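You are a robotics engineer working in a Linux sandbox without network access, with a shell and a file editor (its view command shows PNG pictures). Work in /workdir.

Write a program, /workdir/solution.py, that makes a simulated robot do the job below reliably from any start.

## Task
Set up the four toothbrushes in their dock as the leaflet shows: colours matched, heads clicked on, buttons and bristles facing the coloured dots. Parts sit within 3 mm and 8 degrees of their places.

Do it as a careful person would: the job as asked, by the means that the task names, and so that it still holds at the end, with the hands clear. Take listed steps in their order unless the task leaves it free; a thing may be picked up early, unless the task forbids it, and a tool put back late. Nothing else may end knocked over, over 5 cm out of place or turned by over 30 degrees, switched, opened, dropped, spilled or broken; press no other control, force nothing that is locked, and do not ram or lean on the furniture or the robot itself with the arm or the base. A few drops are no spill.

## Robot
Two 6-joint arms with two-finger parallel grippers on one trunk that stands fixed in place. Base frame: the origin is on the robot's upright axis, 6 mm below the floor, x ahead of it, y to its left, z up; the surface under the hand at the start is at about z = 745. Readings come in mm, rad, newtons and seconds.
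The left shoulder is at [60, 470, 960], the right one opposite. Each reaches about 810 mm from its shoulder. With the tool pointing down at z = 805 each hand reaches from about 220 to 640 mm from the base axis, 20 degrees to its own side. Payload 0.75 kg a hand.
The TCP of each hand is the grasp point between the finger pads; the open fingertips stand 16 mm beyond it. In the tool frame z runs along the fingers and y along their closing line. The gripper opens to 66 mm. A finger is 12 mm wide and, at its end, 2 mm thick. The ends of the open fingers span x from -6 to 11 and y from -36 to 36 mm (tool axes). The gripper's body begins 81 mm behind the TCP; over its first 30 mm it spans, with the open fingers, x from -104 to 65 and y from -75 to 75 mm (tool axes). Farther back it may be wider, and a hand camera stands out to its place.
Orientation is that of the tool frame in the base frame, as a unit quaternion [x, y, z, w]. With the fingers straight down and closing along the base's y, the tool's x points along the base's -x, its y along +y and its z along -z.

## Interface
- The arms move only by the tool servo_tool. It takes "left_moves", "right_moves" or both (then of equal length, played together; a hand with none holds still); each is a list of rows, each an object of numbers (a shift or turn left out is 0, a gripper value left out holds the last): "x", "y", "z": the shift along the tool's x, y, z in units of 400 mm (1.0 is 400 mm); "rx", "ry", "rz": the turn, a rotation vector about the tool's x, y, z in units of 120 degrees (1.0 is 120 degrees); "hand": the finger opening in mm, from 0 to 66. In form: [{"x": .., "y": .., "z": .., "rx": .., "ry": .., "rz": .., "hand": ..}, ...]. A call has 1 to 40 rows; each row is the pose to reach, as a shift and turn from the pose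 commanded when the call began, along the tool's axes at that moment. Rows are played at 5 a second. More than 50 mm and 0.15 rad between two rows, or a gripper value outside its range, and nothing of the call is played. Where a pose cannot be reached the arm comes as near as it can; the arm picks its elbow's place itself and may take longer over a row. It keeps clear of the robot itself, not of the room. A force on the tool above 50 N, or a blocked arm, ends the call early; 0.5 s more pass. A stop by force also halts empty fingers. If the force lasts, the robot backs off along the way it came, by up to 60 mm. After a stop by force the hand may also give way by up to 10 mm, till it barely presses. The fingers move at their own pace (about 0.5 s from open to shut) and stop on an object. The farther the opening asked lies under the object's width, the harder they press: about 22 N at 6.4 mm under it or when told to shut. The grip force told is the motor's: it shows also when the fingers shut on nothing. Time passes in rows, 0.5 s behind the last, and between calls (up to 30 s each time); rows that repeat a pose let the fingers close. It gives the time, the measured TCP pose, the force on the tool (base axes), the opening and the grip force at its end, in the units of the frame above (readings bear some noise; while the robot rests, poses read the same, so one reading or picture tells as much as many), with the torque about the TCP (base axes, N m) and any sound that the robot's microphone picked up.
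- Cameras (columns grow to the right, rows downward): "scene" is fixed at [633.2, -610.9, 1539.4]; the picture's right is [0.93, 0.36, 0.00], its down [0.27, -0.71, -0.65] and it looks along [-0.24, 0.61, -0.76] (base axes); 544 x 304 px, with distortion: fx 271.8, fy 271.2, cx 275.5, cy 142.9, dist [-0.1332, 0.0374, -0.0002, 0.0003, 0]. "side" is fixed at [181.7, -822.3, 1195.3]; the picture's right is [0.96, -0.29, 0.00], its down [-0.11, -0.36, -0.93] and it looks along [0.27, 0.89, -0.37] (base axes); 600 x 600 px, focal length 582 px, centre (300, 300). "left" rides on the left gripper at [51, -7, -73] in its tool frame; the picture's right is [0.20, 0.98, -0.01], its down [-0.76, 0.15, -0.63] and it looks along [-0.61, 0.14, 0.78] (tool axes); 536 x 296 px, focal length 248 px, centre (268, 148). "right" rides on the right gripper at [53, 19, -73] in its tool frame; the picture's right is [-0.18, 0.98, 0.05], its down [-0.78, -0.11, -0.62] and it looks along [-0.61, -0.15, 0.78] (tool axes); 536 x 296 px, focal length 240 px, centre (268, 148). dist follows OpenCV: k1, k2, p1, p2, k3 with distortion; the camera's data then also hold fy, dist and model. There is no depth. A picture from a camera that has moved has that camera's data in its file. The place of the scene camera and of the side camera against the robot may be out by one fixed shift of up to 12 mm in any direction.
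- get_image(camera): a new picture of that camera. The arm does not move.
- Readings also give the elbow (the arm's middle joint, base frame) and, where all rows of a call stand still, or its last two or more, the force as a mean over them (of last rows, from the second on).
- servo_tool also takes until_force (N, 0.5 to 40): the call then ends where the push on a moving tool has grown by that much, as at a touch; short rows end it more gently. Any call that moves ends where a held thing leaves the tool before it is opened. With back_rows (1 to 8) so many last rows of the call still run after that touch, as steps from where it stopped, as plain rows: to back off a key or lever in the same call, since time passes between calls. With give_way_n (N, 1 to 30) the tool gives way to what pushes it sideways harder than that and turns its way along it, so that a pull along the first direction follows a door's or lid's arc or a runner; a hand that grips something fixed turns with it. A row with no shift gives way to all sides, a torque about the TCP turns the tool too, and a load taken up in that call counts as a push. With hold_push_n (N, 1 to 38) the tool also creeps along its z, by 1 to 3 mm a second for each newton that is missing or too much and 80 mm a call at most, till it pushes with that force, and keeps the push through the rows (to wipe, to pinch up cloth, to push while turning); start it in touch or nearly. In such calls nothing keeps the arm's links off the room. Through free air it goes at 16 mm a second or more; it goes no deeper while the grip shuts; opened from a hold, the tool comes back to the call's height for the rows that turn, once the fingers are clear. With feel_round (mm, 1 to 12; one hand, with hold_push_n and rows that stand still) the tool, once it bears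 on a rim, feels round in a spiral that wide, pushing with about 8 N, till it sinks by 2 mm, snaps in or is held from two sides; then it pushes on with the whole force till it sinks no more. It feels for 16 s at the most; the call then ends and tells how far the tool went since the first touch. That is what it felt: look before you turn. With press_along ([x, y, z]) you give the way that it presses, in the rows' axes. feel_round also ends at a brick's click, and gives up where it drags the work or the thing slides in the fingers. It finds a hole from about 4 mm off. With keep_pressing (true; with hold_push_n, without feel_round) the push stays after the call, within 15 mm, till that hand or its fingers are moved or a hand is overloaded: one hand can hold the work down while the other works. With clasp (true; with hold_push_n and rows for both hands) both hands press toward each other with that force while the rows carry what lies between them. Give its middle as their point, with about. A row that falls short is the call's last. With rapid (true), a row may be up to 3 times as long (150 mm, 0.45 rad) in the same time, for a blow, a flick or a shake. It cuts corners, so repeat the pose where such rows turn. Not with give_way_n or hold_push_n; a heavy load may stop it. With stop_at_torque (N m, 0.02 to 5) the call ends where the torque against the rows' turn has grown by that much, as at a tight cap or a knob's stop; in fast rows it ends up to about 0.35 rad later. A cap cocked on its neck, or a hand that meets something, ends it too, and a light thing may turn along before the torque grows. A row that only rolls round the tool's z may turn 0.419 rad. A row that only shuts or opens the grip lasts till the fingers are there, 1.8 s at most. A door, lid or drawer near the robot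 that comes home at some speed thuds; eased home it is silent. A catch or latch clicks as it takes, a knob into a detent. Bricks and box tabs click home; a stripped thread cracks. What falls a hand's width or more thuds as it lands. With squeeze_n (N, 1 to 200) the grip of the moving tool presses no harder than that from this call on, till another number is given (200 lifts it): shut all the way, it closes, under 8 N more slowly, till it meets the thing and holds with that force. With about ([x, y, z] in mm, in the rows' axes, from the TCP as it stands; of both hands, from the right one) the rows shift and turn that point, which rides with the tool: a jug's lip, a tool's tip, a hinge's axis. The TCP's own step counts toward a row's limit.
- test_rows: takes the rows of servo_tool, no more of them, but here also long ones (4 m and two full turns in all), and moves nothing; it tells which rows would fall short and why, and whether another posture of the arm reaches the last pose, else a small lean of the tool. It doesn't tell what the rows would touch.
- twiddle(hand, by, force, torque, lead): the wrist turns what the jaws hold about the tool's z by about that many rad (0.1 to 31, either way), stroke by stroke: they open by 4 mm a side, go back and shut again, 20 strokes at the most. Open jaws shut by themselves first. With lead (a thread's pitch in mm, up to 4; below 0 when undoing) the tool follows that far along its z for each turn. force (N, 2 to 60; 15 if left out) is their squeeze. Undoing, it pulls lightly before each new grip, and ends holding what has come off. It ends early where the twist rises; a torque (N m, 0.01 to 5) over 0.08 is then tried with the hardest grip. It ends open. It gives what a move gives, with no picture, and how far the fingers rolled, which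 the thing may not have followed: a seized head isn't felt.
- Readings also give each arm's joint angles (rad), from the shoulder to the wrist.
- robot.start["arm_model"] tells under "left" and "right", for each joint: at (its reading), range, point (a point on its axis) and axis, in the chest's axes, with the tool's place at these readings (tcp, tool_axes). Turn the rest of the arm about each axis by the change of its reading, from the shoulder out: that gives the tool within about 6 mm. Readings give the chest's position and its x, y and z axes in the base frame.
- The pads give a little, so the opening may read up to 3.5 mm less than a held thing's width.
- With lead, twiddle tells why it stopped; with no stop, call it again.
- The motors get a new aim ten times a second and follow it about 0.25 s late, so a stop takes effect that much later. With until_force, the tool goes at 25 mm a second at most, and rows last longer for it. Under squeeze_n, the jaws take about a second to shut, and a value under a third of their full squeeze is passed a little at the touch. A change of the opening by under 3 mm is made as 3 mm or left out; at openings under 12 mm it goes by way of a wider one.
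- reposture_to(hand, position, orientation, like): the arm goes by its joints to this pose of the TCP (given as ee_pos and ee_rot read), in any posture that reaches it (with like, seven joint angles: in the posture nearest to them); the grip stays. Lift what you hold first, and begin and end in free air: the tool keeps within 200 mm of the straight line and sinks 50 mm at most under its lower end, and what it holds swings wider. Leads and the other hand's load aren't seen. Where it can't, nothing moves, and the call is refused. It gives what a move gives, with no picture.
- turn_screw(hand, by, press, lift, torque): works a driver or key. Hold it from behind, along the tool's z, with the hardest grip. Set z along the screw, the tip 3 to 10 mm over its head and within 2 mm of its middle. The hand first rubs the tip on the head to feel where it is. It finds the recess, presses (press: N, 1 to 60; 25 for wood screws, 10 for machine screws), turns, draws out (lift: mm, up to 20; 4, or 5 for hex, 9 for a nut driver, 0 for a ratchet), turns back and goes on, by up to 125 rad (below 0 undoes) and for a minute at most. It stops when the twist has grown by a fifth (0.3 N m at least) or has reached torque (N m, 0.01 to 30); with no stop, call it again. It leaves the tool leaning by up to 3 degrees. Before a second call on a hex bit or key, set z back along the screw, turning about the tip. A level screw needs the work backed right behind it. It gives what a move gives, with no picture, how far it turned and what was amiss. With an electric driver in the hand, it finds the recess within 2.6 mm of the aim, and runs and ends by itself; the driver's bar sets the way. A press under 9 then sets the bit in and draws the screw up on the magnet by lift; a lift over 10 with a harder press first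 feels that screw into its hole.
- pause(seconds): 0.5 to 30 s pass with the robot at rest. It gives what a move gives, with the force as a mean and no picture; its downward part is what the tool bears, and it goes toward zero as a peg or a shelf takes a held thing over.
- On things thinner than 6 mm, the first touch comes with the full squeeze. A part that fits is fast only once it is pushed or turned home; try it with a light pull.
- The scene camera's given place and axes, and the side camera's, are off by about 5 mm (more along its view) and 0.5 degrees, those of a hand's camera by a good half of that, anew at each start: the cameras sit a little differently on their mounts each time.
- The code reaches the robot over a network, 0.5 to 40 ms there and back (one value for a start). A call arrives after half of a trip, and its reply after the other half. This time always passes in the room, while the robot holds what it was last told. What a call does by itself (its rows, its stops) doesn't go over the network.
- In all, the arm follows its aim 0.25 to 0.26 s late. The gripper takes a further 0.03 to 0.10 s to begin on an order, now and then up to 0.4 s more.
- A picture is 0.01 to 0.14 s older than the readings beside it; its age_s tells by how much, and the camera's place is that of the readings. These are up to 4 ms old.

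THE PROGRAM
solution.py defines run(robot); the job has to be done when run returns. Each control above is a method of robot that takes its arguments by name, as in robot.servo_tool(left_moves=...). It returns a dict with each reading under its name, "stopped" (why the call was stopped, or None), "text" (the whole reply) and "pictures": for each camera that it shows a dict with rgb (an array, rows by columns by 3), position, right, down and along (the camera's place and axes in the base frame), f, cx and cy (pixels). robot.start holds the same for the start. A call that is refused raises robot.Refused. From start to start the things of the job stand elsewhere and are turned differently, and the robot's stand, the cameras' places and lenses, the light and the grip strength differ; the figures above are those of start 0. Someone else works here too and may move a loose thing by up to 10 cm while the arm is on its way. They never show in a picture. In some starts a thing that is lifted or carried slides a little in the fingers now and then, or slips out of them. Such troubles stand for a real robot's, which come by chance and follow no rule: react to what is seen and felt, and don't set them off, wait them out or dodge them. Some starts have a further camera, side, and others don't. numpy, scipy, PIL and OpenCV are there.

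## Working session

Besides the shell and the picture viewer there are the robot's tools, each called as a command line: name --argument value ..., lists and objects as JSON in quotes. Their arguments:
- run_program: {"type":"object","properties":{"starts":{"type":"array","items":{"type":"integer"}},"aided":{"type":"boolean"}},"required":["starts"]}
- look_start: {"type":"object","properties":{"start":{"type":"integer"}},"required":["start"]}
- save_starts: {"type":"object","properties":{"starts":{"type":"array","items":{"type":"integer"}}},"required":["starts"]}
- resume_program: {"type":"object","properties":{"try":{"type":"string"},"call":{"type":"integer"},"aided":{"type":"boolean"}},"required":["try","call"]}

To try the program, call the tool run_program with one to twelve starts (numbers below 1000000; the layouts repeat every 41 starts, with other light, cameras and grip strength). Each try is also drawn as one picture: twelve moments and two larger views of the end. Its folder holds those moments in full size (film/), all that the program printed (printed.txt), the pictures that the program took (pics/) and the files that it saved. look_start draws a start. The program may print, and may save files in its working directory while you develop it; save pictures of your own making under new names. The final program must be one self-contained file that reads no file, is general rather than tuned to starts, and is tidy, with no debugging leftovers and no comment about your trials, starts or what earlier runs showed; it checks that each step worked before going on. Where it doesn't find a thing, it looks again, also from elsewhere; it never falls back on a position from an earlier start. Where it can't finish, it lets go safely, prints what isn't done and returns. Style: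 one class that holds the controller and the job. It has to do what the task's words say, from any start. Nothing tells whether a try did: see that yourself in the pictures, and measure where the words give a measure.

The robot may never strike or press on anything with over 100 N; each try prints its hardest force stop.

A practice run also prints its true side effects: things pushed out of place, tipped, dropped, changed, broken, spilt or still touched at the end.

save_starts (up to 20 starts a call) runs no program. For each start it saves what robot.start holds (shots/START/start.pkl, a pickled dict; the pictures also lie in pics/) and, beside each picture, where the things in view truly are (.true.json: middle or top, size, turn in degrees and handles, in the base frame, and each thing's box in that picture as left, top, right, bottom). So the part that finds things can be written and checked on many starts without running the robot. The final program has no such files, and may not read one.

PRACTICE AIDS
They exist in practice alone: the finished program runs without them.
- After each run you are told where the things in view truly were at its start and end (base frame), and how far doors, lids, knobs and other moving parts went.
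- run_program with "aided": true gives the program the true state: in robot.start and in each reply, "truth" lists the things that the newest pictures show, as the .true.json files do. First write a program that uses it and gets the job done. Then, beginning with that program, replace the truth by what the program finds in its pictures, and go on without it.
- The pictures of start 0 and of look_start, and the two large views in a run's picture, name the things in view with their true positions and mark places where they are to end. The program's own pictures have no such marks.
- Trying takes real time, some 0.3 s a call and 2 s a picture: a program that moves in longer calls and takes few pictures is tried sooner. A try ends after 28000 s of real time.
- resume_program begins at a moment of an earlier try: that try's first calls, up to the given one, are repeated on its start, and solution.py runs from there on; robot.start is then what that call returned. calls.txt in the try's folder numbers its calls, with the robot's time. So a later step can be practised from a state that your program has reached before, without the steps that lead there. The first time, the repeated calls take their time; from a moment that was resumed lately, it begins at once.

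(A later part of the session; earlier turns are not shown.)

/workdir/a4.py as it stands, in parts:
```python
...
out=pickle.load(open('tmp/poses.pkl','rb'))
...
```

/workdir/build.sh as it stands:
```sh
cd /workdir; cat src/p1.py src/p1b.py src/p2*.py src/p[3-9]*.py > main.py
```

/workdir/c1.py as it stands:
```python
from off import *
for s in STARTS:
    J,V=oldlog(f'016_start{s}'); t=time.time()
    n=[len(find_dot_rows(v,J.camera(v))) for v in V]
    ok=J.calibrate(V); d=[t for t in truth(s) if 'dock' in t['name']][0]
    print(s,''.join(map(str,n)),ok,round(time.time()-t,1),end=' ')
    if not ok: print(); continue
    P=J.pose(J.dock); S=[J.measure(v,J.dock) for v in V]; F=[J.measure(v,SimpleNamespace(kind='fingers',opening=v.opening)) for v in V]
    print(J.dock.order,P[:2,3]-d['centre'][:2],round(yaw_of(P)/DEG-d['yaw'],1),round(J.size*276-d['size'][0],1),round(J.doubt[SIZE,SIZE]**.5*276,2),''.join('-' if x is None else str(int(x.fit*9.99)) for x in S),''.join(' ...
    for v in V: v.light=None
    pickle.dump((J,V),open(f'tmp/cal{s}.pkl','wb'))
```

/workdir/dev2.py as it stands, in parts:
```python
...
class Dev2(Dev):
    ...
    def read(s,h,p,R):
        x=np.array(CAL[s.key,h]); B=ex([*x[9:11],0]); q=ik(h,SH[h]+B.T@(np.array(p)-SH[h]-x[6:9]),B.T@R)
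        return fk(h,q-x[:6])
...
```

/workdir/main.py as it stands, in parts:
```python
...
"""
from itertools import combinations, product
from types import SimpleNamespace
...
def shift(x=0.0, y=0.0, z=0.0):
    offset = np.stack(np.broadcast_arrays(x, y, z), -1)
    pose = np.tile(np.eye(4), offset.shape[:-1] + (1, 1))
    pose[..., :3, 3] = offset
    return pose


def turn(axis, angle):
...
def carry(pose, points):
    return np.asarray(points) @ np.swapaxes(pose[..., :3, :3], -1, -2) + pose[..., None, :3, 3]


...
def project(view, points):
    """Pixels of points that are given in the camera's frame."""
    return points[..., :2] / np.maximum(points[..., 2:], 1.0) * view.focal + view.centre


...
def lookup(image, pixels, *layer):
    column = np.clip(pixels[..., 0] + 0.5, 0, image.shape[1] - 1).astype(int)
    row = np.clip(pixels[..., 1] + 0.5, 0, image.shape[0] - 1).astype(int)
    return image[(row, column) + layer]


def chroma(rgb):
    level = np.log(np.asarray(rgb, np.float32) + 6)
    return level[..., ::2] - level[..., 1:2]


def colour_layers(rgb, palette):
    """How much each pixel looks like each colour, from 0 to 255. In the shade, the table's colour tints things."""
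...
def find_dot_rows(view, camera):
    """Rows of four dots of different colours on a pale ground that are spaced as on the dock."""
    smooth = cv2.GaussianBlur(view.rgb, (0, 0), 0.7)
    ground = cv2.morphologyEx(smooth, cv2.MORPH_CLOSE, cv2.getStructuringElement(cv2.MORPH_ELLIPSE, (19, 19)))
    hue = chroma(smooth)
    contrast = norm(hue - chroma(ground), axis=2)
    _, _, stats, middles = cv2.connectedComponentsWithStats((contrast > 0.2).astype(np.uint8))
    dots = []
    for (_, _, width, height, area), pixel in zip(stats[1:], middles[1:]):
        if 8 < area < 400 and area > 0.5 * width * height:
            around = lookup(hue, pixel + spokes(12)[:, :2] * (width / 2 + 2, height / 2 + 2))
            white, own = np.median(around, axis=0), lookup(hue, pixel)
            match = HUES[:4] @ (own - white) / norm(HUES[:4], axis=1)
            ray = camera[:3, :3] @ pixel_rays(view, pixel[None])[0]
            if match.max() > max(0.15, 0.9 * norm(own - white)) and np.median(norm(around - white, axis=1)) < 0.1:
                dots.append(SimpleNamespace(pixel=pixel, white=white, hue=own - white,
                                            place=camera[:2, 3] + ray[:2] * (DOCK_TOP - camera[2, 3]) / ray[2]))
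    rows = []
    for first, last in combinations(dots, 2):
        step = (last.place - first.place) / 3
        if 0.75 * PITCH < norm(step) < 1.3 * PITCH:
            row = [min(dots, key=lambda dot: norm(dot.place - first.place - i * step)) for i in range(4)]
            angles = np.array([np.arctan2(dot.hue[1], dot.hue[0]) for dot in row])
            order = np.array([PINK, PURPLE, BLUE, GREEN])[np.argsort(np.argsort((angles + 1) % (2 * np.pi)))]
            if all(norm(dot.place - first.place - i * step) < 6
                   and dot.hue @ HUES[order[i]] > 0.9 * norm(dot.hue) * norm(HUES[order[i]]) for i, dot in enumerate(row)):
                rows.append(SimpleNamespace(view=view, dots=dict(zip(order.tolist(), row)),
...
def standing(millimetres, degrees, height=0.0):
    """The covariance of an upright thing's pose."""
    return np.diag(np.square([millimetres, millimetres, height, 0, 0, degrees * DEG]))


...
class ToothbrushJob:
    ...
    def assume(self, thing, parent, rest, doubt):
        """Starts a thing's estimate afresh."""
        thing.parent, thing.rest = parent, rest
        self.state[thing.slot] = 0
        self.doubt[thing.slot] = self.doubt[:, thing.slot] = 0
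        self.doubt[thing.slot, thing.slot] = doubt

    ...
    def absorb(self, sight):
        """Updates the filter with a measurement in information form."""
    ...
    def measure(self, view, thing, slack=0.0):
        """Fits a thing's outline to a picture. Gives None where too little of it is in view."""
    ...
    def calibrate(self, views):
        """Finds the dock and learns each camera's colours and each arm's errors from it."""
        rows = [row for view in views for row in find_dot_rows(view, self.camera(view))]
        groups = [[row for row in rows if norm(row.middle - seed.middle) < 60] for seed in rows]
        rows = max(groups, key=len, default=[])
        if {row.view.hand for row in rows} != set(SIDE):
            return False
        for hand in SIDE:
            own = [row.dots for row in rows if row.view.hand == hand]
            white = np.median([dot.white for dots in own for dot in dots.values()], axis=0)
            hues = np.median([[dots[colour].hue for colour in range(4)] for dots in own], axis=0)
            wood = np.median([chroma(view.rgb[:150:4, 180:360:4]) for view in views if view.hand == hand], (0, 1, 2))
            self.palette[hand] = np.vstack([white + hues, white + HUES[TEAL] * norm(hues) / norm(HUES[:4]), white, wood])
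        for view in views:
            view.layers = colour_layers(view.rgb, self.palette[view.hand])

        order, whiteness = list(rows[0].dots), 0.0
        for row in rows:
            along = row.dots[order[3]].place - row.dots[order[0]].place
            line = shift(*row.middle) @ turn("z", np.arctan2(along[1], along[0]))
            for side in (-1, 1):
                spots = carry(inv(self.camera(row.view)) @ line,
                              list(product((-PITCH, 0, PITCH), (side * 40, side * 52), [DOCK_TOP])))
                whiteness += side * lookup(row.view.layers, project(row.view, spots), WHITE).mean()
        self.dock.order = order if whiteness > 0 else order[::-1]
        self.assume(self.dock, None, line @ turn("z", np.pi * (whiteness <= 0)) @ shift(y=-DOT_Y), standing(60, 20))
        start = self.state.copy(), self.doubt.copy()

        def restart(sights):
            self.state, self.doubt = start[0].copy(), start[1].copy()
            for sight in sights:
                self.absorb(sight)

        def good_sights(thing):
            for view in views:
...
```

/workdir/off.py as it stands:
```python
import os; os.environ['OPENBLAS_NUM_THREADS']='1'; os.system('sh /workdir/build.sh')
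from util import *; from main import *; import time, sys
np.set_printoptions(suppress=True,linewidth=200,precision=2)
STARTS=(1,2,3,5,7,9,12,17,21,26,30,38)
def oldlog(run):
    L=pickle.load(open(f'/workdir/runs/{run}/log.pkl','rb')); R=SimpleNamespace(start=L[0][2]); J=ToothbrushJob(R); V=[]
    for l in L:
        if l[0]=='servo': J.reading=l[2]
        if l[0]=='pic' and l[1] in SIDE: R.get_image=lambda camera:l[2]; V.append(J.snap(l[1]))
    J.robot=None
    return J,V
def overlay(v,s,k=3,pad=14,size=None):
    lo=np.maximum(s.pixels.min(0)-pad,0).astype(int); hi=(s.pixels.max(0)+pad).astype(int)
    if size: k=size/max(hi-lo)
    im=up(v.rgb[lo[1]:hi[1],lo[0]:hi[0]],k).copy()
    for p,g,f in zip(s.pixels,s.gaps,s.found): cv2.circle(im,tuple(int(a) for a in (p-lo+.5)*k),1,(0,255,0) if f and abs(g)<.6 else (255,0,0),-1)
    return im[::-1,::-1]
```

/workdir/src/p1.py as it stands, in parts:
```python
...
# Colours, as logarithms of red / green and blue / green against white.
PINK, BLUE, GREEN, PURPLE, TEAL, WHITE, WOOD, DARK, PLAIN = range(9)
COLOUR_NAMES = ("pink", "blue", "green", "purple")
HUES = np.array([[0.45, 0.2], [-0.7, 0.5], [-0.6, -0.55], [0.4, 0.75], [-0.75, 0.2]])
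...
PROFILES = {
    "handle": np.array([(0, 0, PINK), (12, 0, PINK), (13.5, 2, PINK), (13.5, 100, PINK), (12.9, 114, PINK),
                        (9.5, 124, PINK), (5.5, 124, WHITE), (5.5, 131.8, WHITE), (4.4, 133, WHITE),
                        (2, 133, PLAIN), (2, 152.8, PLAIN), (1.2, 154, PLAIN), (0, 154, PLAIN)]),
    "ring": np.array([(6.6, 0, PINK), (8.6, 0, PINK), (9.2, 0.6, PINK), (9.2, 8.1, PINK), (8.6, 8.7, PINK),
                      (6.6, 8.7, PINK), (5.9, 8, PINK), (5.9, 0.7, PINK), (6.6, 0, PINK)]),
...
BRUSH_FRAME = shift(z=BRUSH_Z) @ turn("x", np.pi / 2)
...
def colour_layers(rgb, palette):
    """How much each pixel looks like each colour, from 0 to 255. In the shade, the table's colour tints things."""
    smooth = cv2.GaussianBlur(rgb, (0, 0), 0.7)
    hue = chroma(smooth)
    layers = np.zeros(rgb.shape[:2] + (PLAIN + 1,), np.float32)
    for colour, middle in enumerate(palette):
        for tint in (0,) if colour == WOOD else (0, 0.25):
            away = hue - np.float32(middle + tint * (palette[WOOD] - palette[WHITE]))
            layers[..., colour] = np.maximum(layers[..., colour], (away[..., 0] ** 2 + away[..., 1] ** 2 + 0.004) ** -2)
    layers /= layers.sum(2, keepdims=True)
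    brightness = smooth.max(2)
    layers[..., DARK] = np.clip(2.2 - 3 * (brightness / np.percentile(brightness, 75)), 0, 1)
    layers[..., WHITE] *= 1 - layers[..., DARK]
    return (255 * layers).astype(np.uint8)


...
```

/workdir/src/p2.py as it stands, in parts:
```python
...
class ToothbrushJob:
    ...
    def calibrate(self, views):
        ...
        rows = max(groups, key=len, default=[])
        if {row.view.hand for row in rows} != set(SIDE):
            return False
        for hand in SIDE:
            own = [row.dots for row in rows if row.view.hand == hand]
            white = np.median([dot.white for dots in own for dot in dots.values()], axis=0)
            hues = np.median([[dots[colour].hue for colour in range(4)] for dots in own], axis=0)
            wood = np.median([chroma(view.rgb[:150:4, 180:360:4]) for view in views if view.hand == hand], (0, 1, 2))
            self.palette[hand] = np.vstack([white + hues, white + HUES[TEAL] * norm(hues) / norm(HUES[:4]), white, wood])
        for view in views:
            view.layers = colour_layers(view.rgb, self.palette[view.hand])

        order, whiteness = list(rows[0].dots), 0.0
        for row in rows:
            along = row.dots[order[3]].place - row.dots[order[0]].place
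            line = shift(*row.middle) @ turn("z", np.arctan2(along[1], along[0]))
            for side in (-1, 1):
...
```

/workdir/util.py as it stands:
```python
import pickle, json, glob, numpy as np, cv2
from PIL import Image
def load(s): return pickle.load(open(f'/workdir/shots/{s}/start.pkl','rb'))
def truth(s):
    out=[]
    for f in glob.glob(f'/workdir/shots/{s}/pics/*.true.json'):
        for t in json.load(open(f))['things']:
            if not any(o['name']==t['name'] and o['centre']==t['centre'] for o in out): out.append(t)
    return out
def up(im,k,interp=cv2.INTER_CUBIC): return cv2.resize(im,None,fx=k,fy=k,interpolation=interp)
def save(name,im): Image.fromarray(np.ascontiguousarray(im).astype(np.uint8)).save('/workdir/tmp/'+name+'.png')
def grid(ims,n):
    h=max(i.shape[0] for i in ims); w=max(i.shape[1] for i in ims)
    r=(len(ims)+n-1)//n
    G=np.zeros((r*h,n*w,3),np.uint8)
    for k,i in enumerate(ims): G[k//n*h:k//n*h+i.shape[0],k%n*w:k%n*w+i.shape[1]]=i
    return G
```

View /workdir/tmp/g1.png

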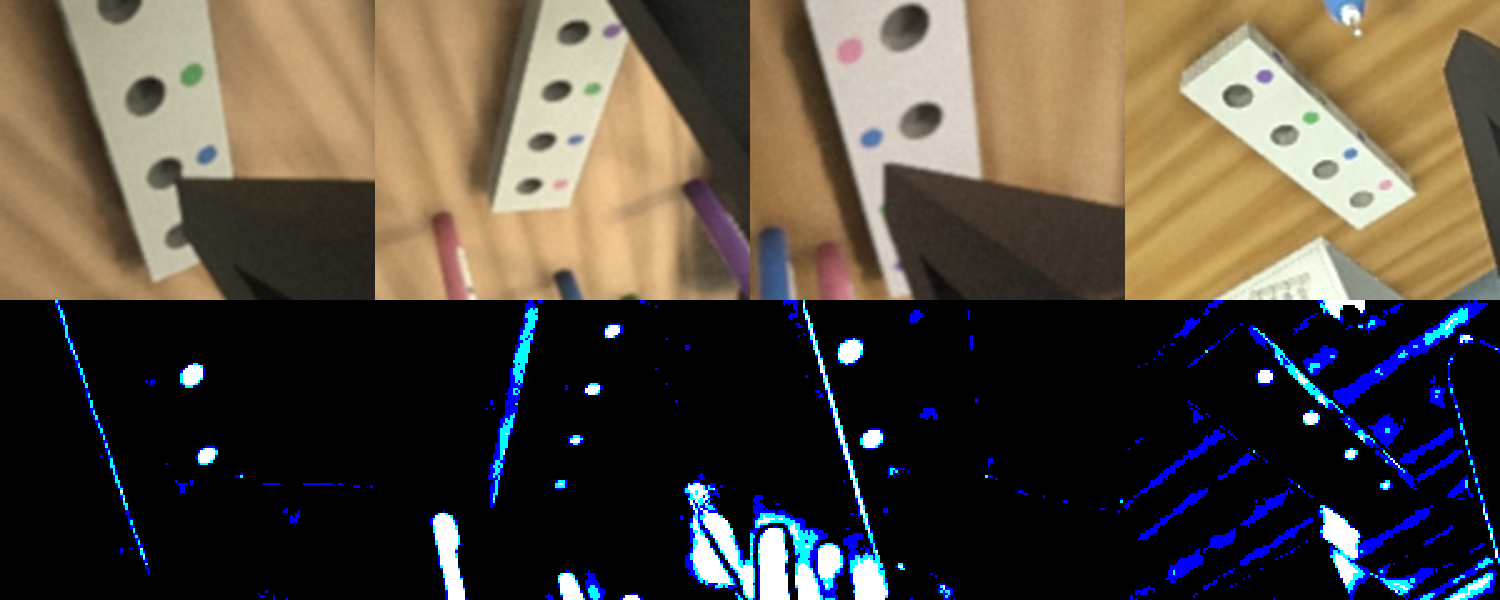

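```bash
cd /workdir && cat > ed.py <<'E'
def sub(f,a,b):
    f='/workdir/src/'+f+'.py'; s=open(f).read(); assert s.count(a)==1,(s.count(a),a[:70]); open(f,'w').write(s.replace(a,b))
def between(f,a,z,b):
    f='/workdir/src/'+f+'.py'; s=open(f).read(); assert s.count(a)==1,(s.count(a),a[:70]); i=s.index(a); j=s.index(z,i+1) if z else len(s); open(f,'w').write(s[:i]+b+s[j:])
E
python3 - <<'E'
from ed import *
sub('p1','(contrast > 0.2)','(contrast > 0.14)'); sub('p1','8 < area','5 < area')
between('p1',"    for first, last in combinations(dots, 2):",None,'''    for first, last in permutations(dots, 2):
        step = (last.place - first.place) / 3
        if not 0.75 * PITCH < norm(step) < 1.3 * PITCH:
            continue
        row = [min(dots, key=lambda dot: norm(dot.place - first.place - i * step)) for i in range(4)]
        angles = np.array([np.arctan2(dot.hue[1], dot.hue[0]) for dot in row])
        order = np.array([PINK, PURPLE, BLUE, GREEN])[np.argsort(np.argsort((angles + 1) % (2 * np.pi)))]
        if any(norm(dot.place - first.place - i * step) > 6
               or dot.hue @ HUES[order[i]] < 0.9 * norm(dot.hue) * norm(HUES[order[i]]) for i, dot in enumerate(row)):
            continue
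        pose = shift(*(first.place + last.place) / 2) @ turn("z", np.arctan2(step[1], step[0])) @ shift(y=-DOT_Y)
        spots = list(product(np.arange(-3, 4) * norm(step) / 2, (HOLE_Y - 7, HOLE_Y, HOLE_Y + 7), [DOCK_TOP]))
        level = lookup(smooth, project(view, carry(inv(camera) @ pose, spots))).max(1).reshape(7, 3)
        if (np.median(level[::2], axis=0) < 0.9 * np.median(level[1::2])).all():
            rows.append(SimpleNamespace(view=view, dots=dict(zip(order.tolist(), row)), pose=pose))
    return rows

''')
sub('p1','combinations, product','permutations, product')
sub('p1','that are spaced as on the dock','that are spaced as on the dock and have holes beside them')
sub('p1','Rows of four dots of different colours on a pale ground','Rows of four coloured dots')
sub('p2','norm(row.middle - seed.middle)','norm(row.pose[:2, 3] - seed.pose[:2, 3])')
between('p2',"        order, whiteness =","        start = self.state","""        self.dock.order = list(rows[0].dots)
        self.assume(self.dock, None, rows[0].pose, standing(60, 20))
""")
E
python3 c1.py
cat >> off.py <<'E'
def cal(s):
    J,V=pickle.load(open(f'/workdir/tmp/cal{s}.pkl','rb'))
    for v in V: v.light=(v.rgb/np.float32(255))**2.2; v.layers=colour_layers(v.rgb,J.palette[v.hand])
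    return J,V
def true_poses(J,T):
    d=[t for t in T if 'dock' in t['name']][0]; W=J.pose(J.dock)@inv(shift(*d['centre'][:2])@turn('z',d['yaw']*DEG)); out=[]; k=0
    for t in T:
        P=W@shift(*t['centre'][:2])@turn('z',t['yaw']*DEG); n=t['name'].split()
        if n[-1] in('handle','ring'): out.append((getattr(J,n[-1]+'s')[COLOUR_NAMES.index(n[0])],P))
        if n[-1]=='head': out.append((J.heads[k],P@shift(0,2.5*J.size,8*J.size))); k+=1
    return out
E
cat > c3.py <<'E'
from off import *
G=[]
for s in STARTS:
    if not os.path.exists(f'tmp/cal{s}.pkl'): continue
    J,V=cal(s); C={}
    for t,P in true_poses(J,truth(s)): J.assume(t,None,P,standing(2,1,.7*(t.kind=='head')))
    Q={}
    for t in J.things[1:]:
        for v in V:
            m=J.measure(v,t)
            if m:
                Q.setdefault(t.kind,[]).append((m.fit,m.contrast,m.good))
                if m.good: J.absorb(m); k=m.rows[:,9]==t.colour; C.setdefault(t.name,[]).extend(chroma(lookup(v.rgb,(m.pixels-1.8*m.normals)[k]))-J.palette[v.hand][WHITE])
                else: G.append(overlay(v,m,size=130,pad=6))
    print(s,{k:np.mean(q,0).round(2).tolist() for k,q in Q.items()})
    if s in(1,3,5,12,21): print('  dots',((J.palette['left']-J.palette['left'][WHITE]+J.palette['right']-J.palette['right'][WHITE])/2)[[0,1,2,3,4,6]].ravel(),'\n  hnd ',np.ravel([np.median(c,0) for c in list(C.values())[:4]]),'\n  ring',np.ravel([np.median(c,0) for c in list(C.values())[4:]]))
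print(len(G)); save('g1',grid(G[::1+len(G)//48],12))
E
python3 c3.py
```

```text
1 11010011100000000012 True 1.8 [0, 1, 2, 3] [-9.91  5.64] 0.4 0.7 0.51 999999999-9----9-999 99999999999999999999
2 11000011000000020010 True 2.0 [0, 1, 2, 3] [3.71 2.44] 0.1 0.1 0.5 999999999-99----9999 99999999999999999999
3 10000010100000000011 True 1.8 [0, 1, 2, 3] [-7.37  2.16] -0.3 0.2 0.53 999-999999999--9-999 99999999999999999999
5 11000000011000000001 True 1.8 [0, 1, 2, 3] [-2.11  6.24] 0.7 0.0 0.53 999-9999999-9-999999 99999999999999999999
7 10000011000000001021 True 2.1 [0, 1, 2, 3] [ 2.06 -2.12] -0.2 -0.5 0.49 999-999999999--99999 99999999999999999999
9 00000000111000211010 True 1.8 [0, 1, 2, 3] [0.9 6.6] 0.5 0.3 0.59 999--9-999999-999999 99999999999999999999
12 10000011101000001011 True 1.7 [0, 1, 2, 3] [ 1.7  -5.76] -0.4 0.3 0.55 999-8899999-9--99999 99999999999999999999
17 10000010101000211011 True 2.2 [0, 1, 2, 3] [3.97 1.52] -0.3 0.4 0.51 999-599999999--99999 99999999999999999999
21 10000010101000000011 True 1.6 [0, 1, 2, 3] [-1.09  2.15] 0.0 -0.2 0.53 999--99999999-999999 99999999999999999999
26 11010001100000000011 True 1.6 [0, 1, 2, 3] [4.96 3.66] 0.7 -0.0 0.53 999999999-999--99999 99999999999999999999
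30 00000011101000201010 True 1.9 [0, 1, 2, 3] [2.93 1.57] -0.3 0.3 0.51 999-89999999---99999 99999999999999999999
38 11000011100010200010 True 1.6 [0, 1, 2, 3] [-1.32 -2.06] -0.3 0.6 0.52 99-999999-99----9999 99999999999999999999
1 {'handle': [0.83, 0.46, 0.89], 'ring': [0.68, 0.6, 0.91], 'head': [0.78, 0.17, 0.26]}
  dots [ 0.34  0.13 -0.35  0.47 -0.44 -0.38  0.28  0.45 -0.51  0.14  0.17 -0.43] 
  hnd  [ 0.38 -0.   -0.04  0.2  -0.23 -0.46  0.28  0.32] 
  ring [ 0.38  0.11 -0.22  0.38 -0.36 -0.52  0.3   0.45 -0.34  0.21]
2 {'handle': [0.87, 0.56, 0.97], 'ring': [0.69, 0.6, 0.86], 'head': [0.78, 0.23, 0.6]}
3 {'handle': [0.89, 0.38, 0.97], 'ring': [0.78, 0.54, 0.97], 'head': [0.81, 0.25, 0.6]}
  dots [ 0.31  0.15 -0.44  0.41 -0.54 -0.48  0.27  0.59 -0.58  0.16  0.29 -0.22] 
  hnd  [ 0.42 -0.01 -0.05  0.29 -0.16 -0.51  0.33  0.42] 
  ring [ 0.5   0.14 -0.24  0.42 -0.36 -0.53  0.37  0.56 -0.39  0.18]
5 {'handle': [0.89, 0.36, 0.87], 'ring': [0.75, 0.45, 0.76], 'head': [0.77, 0.16, 0.52]}
  dots [ 0.28  0.13 -0.37  0.37 -0.52 -0.44  0.26  0.59 -0.54  0.15  0.23 -0.49] 
  hnd  [ 0.38 -0.03 -0.09  0.27 -0.19 -0.51  0.29  0.25] 
  ring [ 0.38  0.07 -0.18  0.34 -0.3  -0.57  0.3   0.47 -0.38  0.1 ]
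7 {'handle': [0.88, 0.52, 1.0], 'ring': [0.75, 0.63, 0.97], 'head': [0.8, 0.2, 0.49]}
9 {'handle': [0.91, 0.51, 0.91], 'ring': [0.68, 0.72, 0.88], 'head': [0.81, 0.14, 0.26]}
12 {'handle': [0.87, 0.45, 0.93], 'ring': [0.79, 0.55, 0.95], 'head': [0.82, 0.28, 0.68]}
  dots [ 0.34  0.12 -0.38  0.44 -0.48 -0.38  0.26  0.47 -0.52  0.14  0.25 -0.28] 
  hnd  [ 0.42 -0.01 -0.08  0.3  -0.19 -0.46  0.31  0.35] 
  ring [ 0.47  0.14 -0.2   0.38 -0.3  -0.55  0.35  0.48 -0.31  0.17]
17 {'handle': [0.87, 0.53, 0.97], 'ring': [0.74, 0.55, 0.91], 'head': [0.83, 0.18, 0.26]}
21 {'handle': [0.86, 0.48, 0.91], 'ring': [0.74, 0.49, 0.86], 'head': [0.8, 0.07, 0.09]}
  dots [ 0.4   0.18 -0.52  0.48 -0.59 -0.5   0.3   0.65 -0.66  0.17  0.14 -0.43] 
  hnd  [ 0.47  0.04 -0.25  0.38 -0.36 -0.67  0.33  0.37] 
  ring [ 0.47  0.17 -0.32  0.32 -0.38 -0.71  0.25  0.46 -0.31  0.14]
26 {'handle': [0.86, 0.41, 0.97], 'ring': [0.68, 0.56, 0.91], 'head': [0.78, 0.19, 0.55]}
30 {'handle': [0.88, 0.52, 0.97], 'ring': [0.75, 0.62, 0.96], 'head': [0.79, 0.27, 0.67]}
38 {'handle': [0.85, 0.56, 0.98], 'ring': [0.75, 0.53, 0.91], 'head': [0.77, 0.29, 0.61]}
370
```

View /workdir/tmp/g1.png

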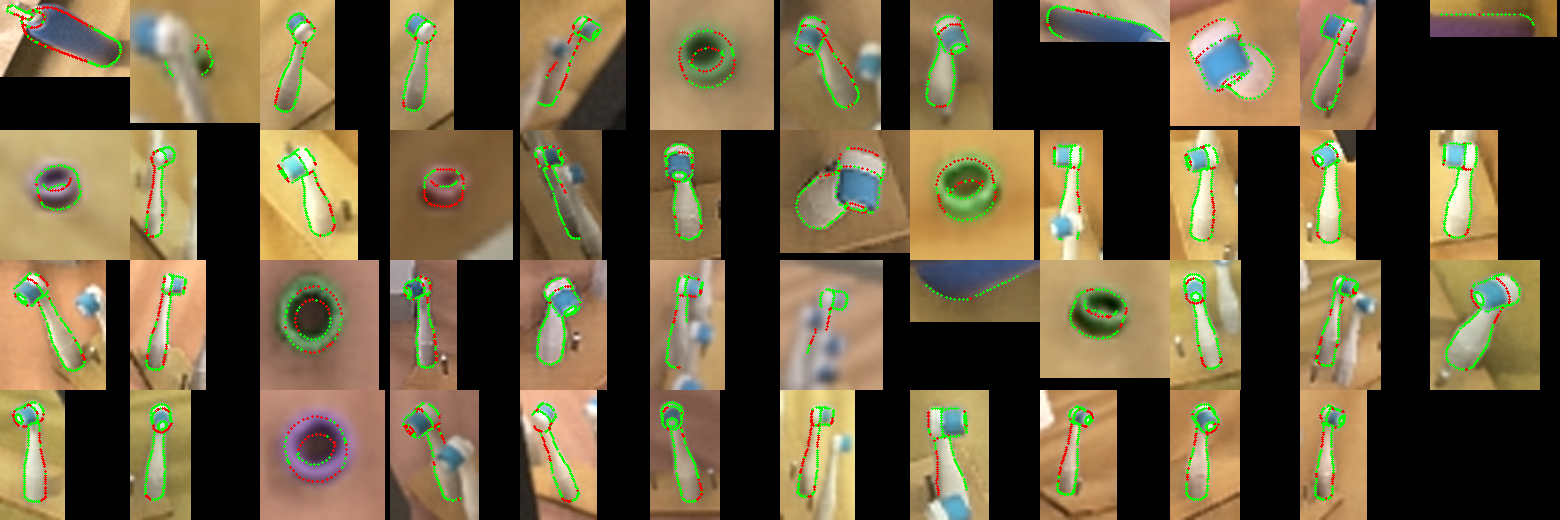

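```bash
cd /workdir && python3 - <<'E'
from ed import *
sub('p1','PURPLE, TEAL, WHITE, WOOD, DARK, PLAIN = range(9)','PURPLE, WHITE, WOOD, DARK, PLAIN = range(8)')
between('p1','HUES = ','\n\n','HUES = np.array([[0.34, 0.14], [-0.41, 0.43], [-0.51, -0.44], [0.27, 0.55]])\nBRISTLE_HUE = np.array([-0.38, 0.19])')
between('p1','    for colour, middle in enumerate(palette):','    layers /= ','''    bristles = palette[WHITE] + BRISTLE_HUE * norm(palette[:WHITE] - palette[WHITE]) / norm(HUES)
    for colour, middle in [*enumerate(palette), (BLUE, bristles)]:
        for tint in {WOOD: (0, 0.4), WHITE: (0, 0.3)}.get(colour, (0, 0.3, 0.6)):
            away = hue - np.float32(middle + tint * (palette[WOOD] - palette[WHITE]))
            layers[..., colour] = np.maximum(layers[..., colour], (away[..., 0] ** 2 + away[..., 1] ** 2 + 0.004) ** -2)
''')
E
sed -i 's/TEAL)/BLUE)/g' src/p1.py src/p2.py; sed -i 's/white + HUES\[TEAL\] \* norm(hues) \/ norm(HUES\[:4\]), //' src/p2.py; python3 c1.py >/dev/null
cat > c4.py <<'E'
from off import *
J,V=cal(30)
for t,P in true_poses(J,truth(30)): J.assume(t,None,P,standing(2,.3,.7*(t.kind=='head')))
W=oldlog('010_start30')[1][:10]
for v in W: v.layers=colour_layers(v.rgb,J.palette[v.hand])
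for v in V+W+W+W:
    for t in J.things:
        m=J.measure(v,t)
        if m and m.good: J.absorb(m)
print(J.size,[J.pose(t)[2,3] for t in J.heads])
G=[];R={}
for v in W:
    for t in J.things[1:]:
        m=J.measure(v,t)
        if m:
            d=carry(m.relative,m.rows[:,:3])[:,2]
            if d.mean()>190: continue
            G.append(overlay(v,m,size=400 if t.kind!='ring' else 200,pad=5))
            for r,g,f,dd in zip(m.rows,m.gaps,m.found,d):
                if not f: continue
                k=t.kind; p=r[:3]
                if k=='head' and (p[2]>64 or (p[2]>61 and abs(r[5])<.9*norm(r[3:6]))): k='brush'; p=carry(inv(BRUSH_FRAME),[p])[0]
                rz=np.array([np.hypot(*p[:2]),p[2]]); D=norm(PROFILES[k][:,:2]-rz,axis=1)
                key=(k,'v',*PROFILES[k][D.argmin(),1::-1]) if D.min()<.01 else (k,'s',int(r[9]),int(p[2]//(12 if k=='handle' else 8)))
                R.setdefault(key,[]).append(g*dd/v.focal)
print('; '.join(f"{' '.join(map(str,k))}: {np.median(R[k]):.2f}({len(R[k])})" for k in sorted(R)))
G=[np.pad(g,((0,400-min(400,len(g))),(0,0),(0,0)))[:400] for g in G]; A=np.hstack(G); n=A.shape[1]//2; save('g1',np.vstack([A[:,:n],A[:,n:2*n]]))
E
python3 c4.py
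```

```text
0.9988777096726238 [np.float64(8.401184294589891), np.float64(8.309803621177743), np.float64(8.689860871862825), np.float64(8.707166218266119)]
brush s 1 0: -0.17(37); brush s 1 1: -0.17(9); brush s 4 -1: -0.04(8); brush s 4 0: -0.10(16); brush v -4.0 5.0: -0.04(35); brush v -2.0 6.7: -0.04(29); brush v 2.0 6.2: 0.19(68); brush v 2.0 6.7: -0.10(24); brush v 10.5 6.2: -0.18(21); brush v 12.0 3.0: -0.02(80); brush v 12.0 5.0: -0.19(49); handle s 0 0: -0.06(4); handle s 0 1: 0.15(2); handle s 0 2: 0.03(2); handle s 0 3: 0.07(5); handle s 0 4: -0.31(5); handle s 0 5: -0.02(5); handle s 0 6: -0.07(5); handle s 3 0: -0.10(8); handle s 3 1: -0.20(21); handle s 3 2: -0.08(30); handle s 3 3: -0.08(26); handle s 3 4: -0.04(25); handle s 3 5: -0.01(25); handle s 3 6: -0.03(36); handle s 3 7: -0.02(35); handle s 3 8: -0.06(35); handle s 3 9: 0.02(47); handle s 3 10: 0.00(10); handle s 4 3: -0.39(10); handle s 4 4: -0.39(18); handle s 4 5: -0.44(21); handle s 4 6: -0.49(21); handle s 4 7: -0.38(21); handle s 4 10: -0.12(24); handle s 7 6: 0.06(28); handle s 7 7: 0.00(41); handle s 7 11: -0.22(20); handle s 7 12: 0.05(16); handle v 0.0 12.0: 0.11(29); handle v 2.0 13.5: -0.23(10); handle v 114.0 12.9: -0.10(4); handle v 124.0 5.5: -0.00(13); handle v 124.0 9.5: 0.02(38); handle v 131.8 5.5: -0.15(2); handle v 133.0 2.0: 0.01(9); handle v 133.0 4.4: 0.05(19); handle v 152.8 2.0: -0.38(2); handle v 154.0 1.2: 0.28(3); head s 4 0: 0.14(60); head s 4 1: 0.18(57); head s 4 2: 0.24(56); head s 4 3: 0.27(47); head s 4 4: 0.12(51); head s 4 5: 0.29(21); head s 4 6: 0.21(29); head s 4 7: 0.25(20); head v 0.0 6.3: -0.03(71); head v 1.0 7.0: 0.16(46); head v 10.0 7.0: 0.08(2); head v 23.0 6.8: 0.34(7); ring s 0 0: -0.07(30); ring s 1 0: -0.00(10); ring s 2 0: 0.06(20); ring v 0.0 8.6: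 0.00(38); ring v 0.6 9.2: -0.03(66); ring v 0.7 5.9: -0.21(42); ring v 8.0 5.9: -0.09(49); ring v 8.1 9.2: -0.02(80); ring v 8.7 6.6: 0.01(35); ring v 8.7 8.6: 0.03(46)
```

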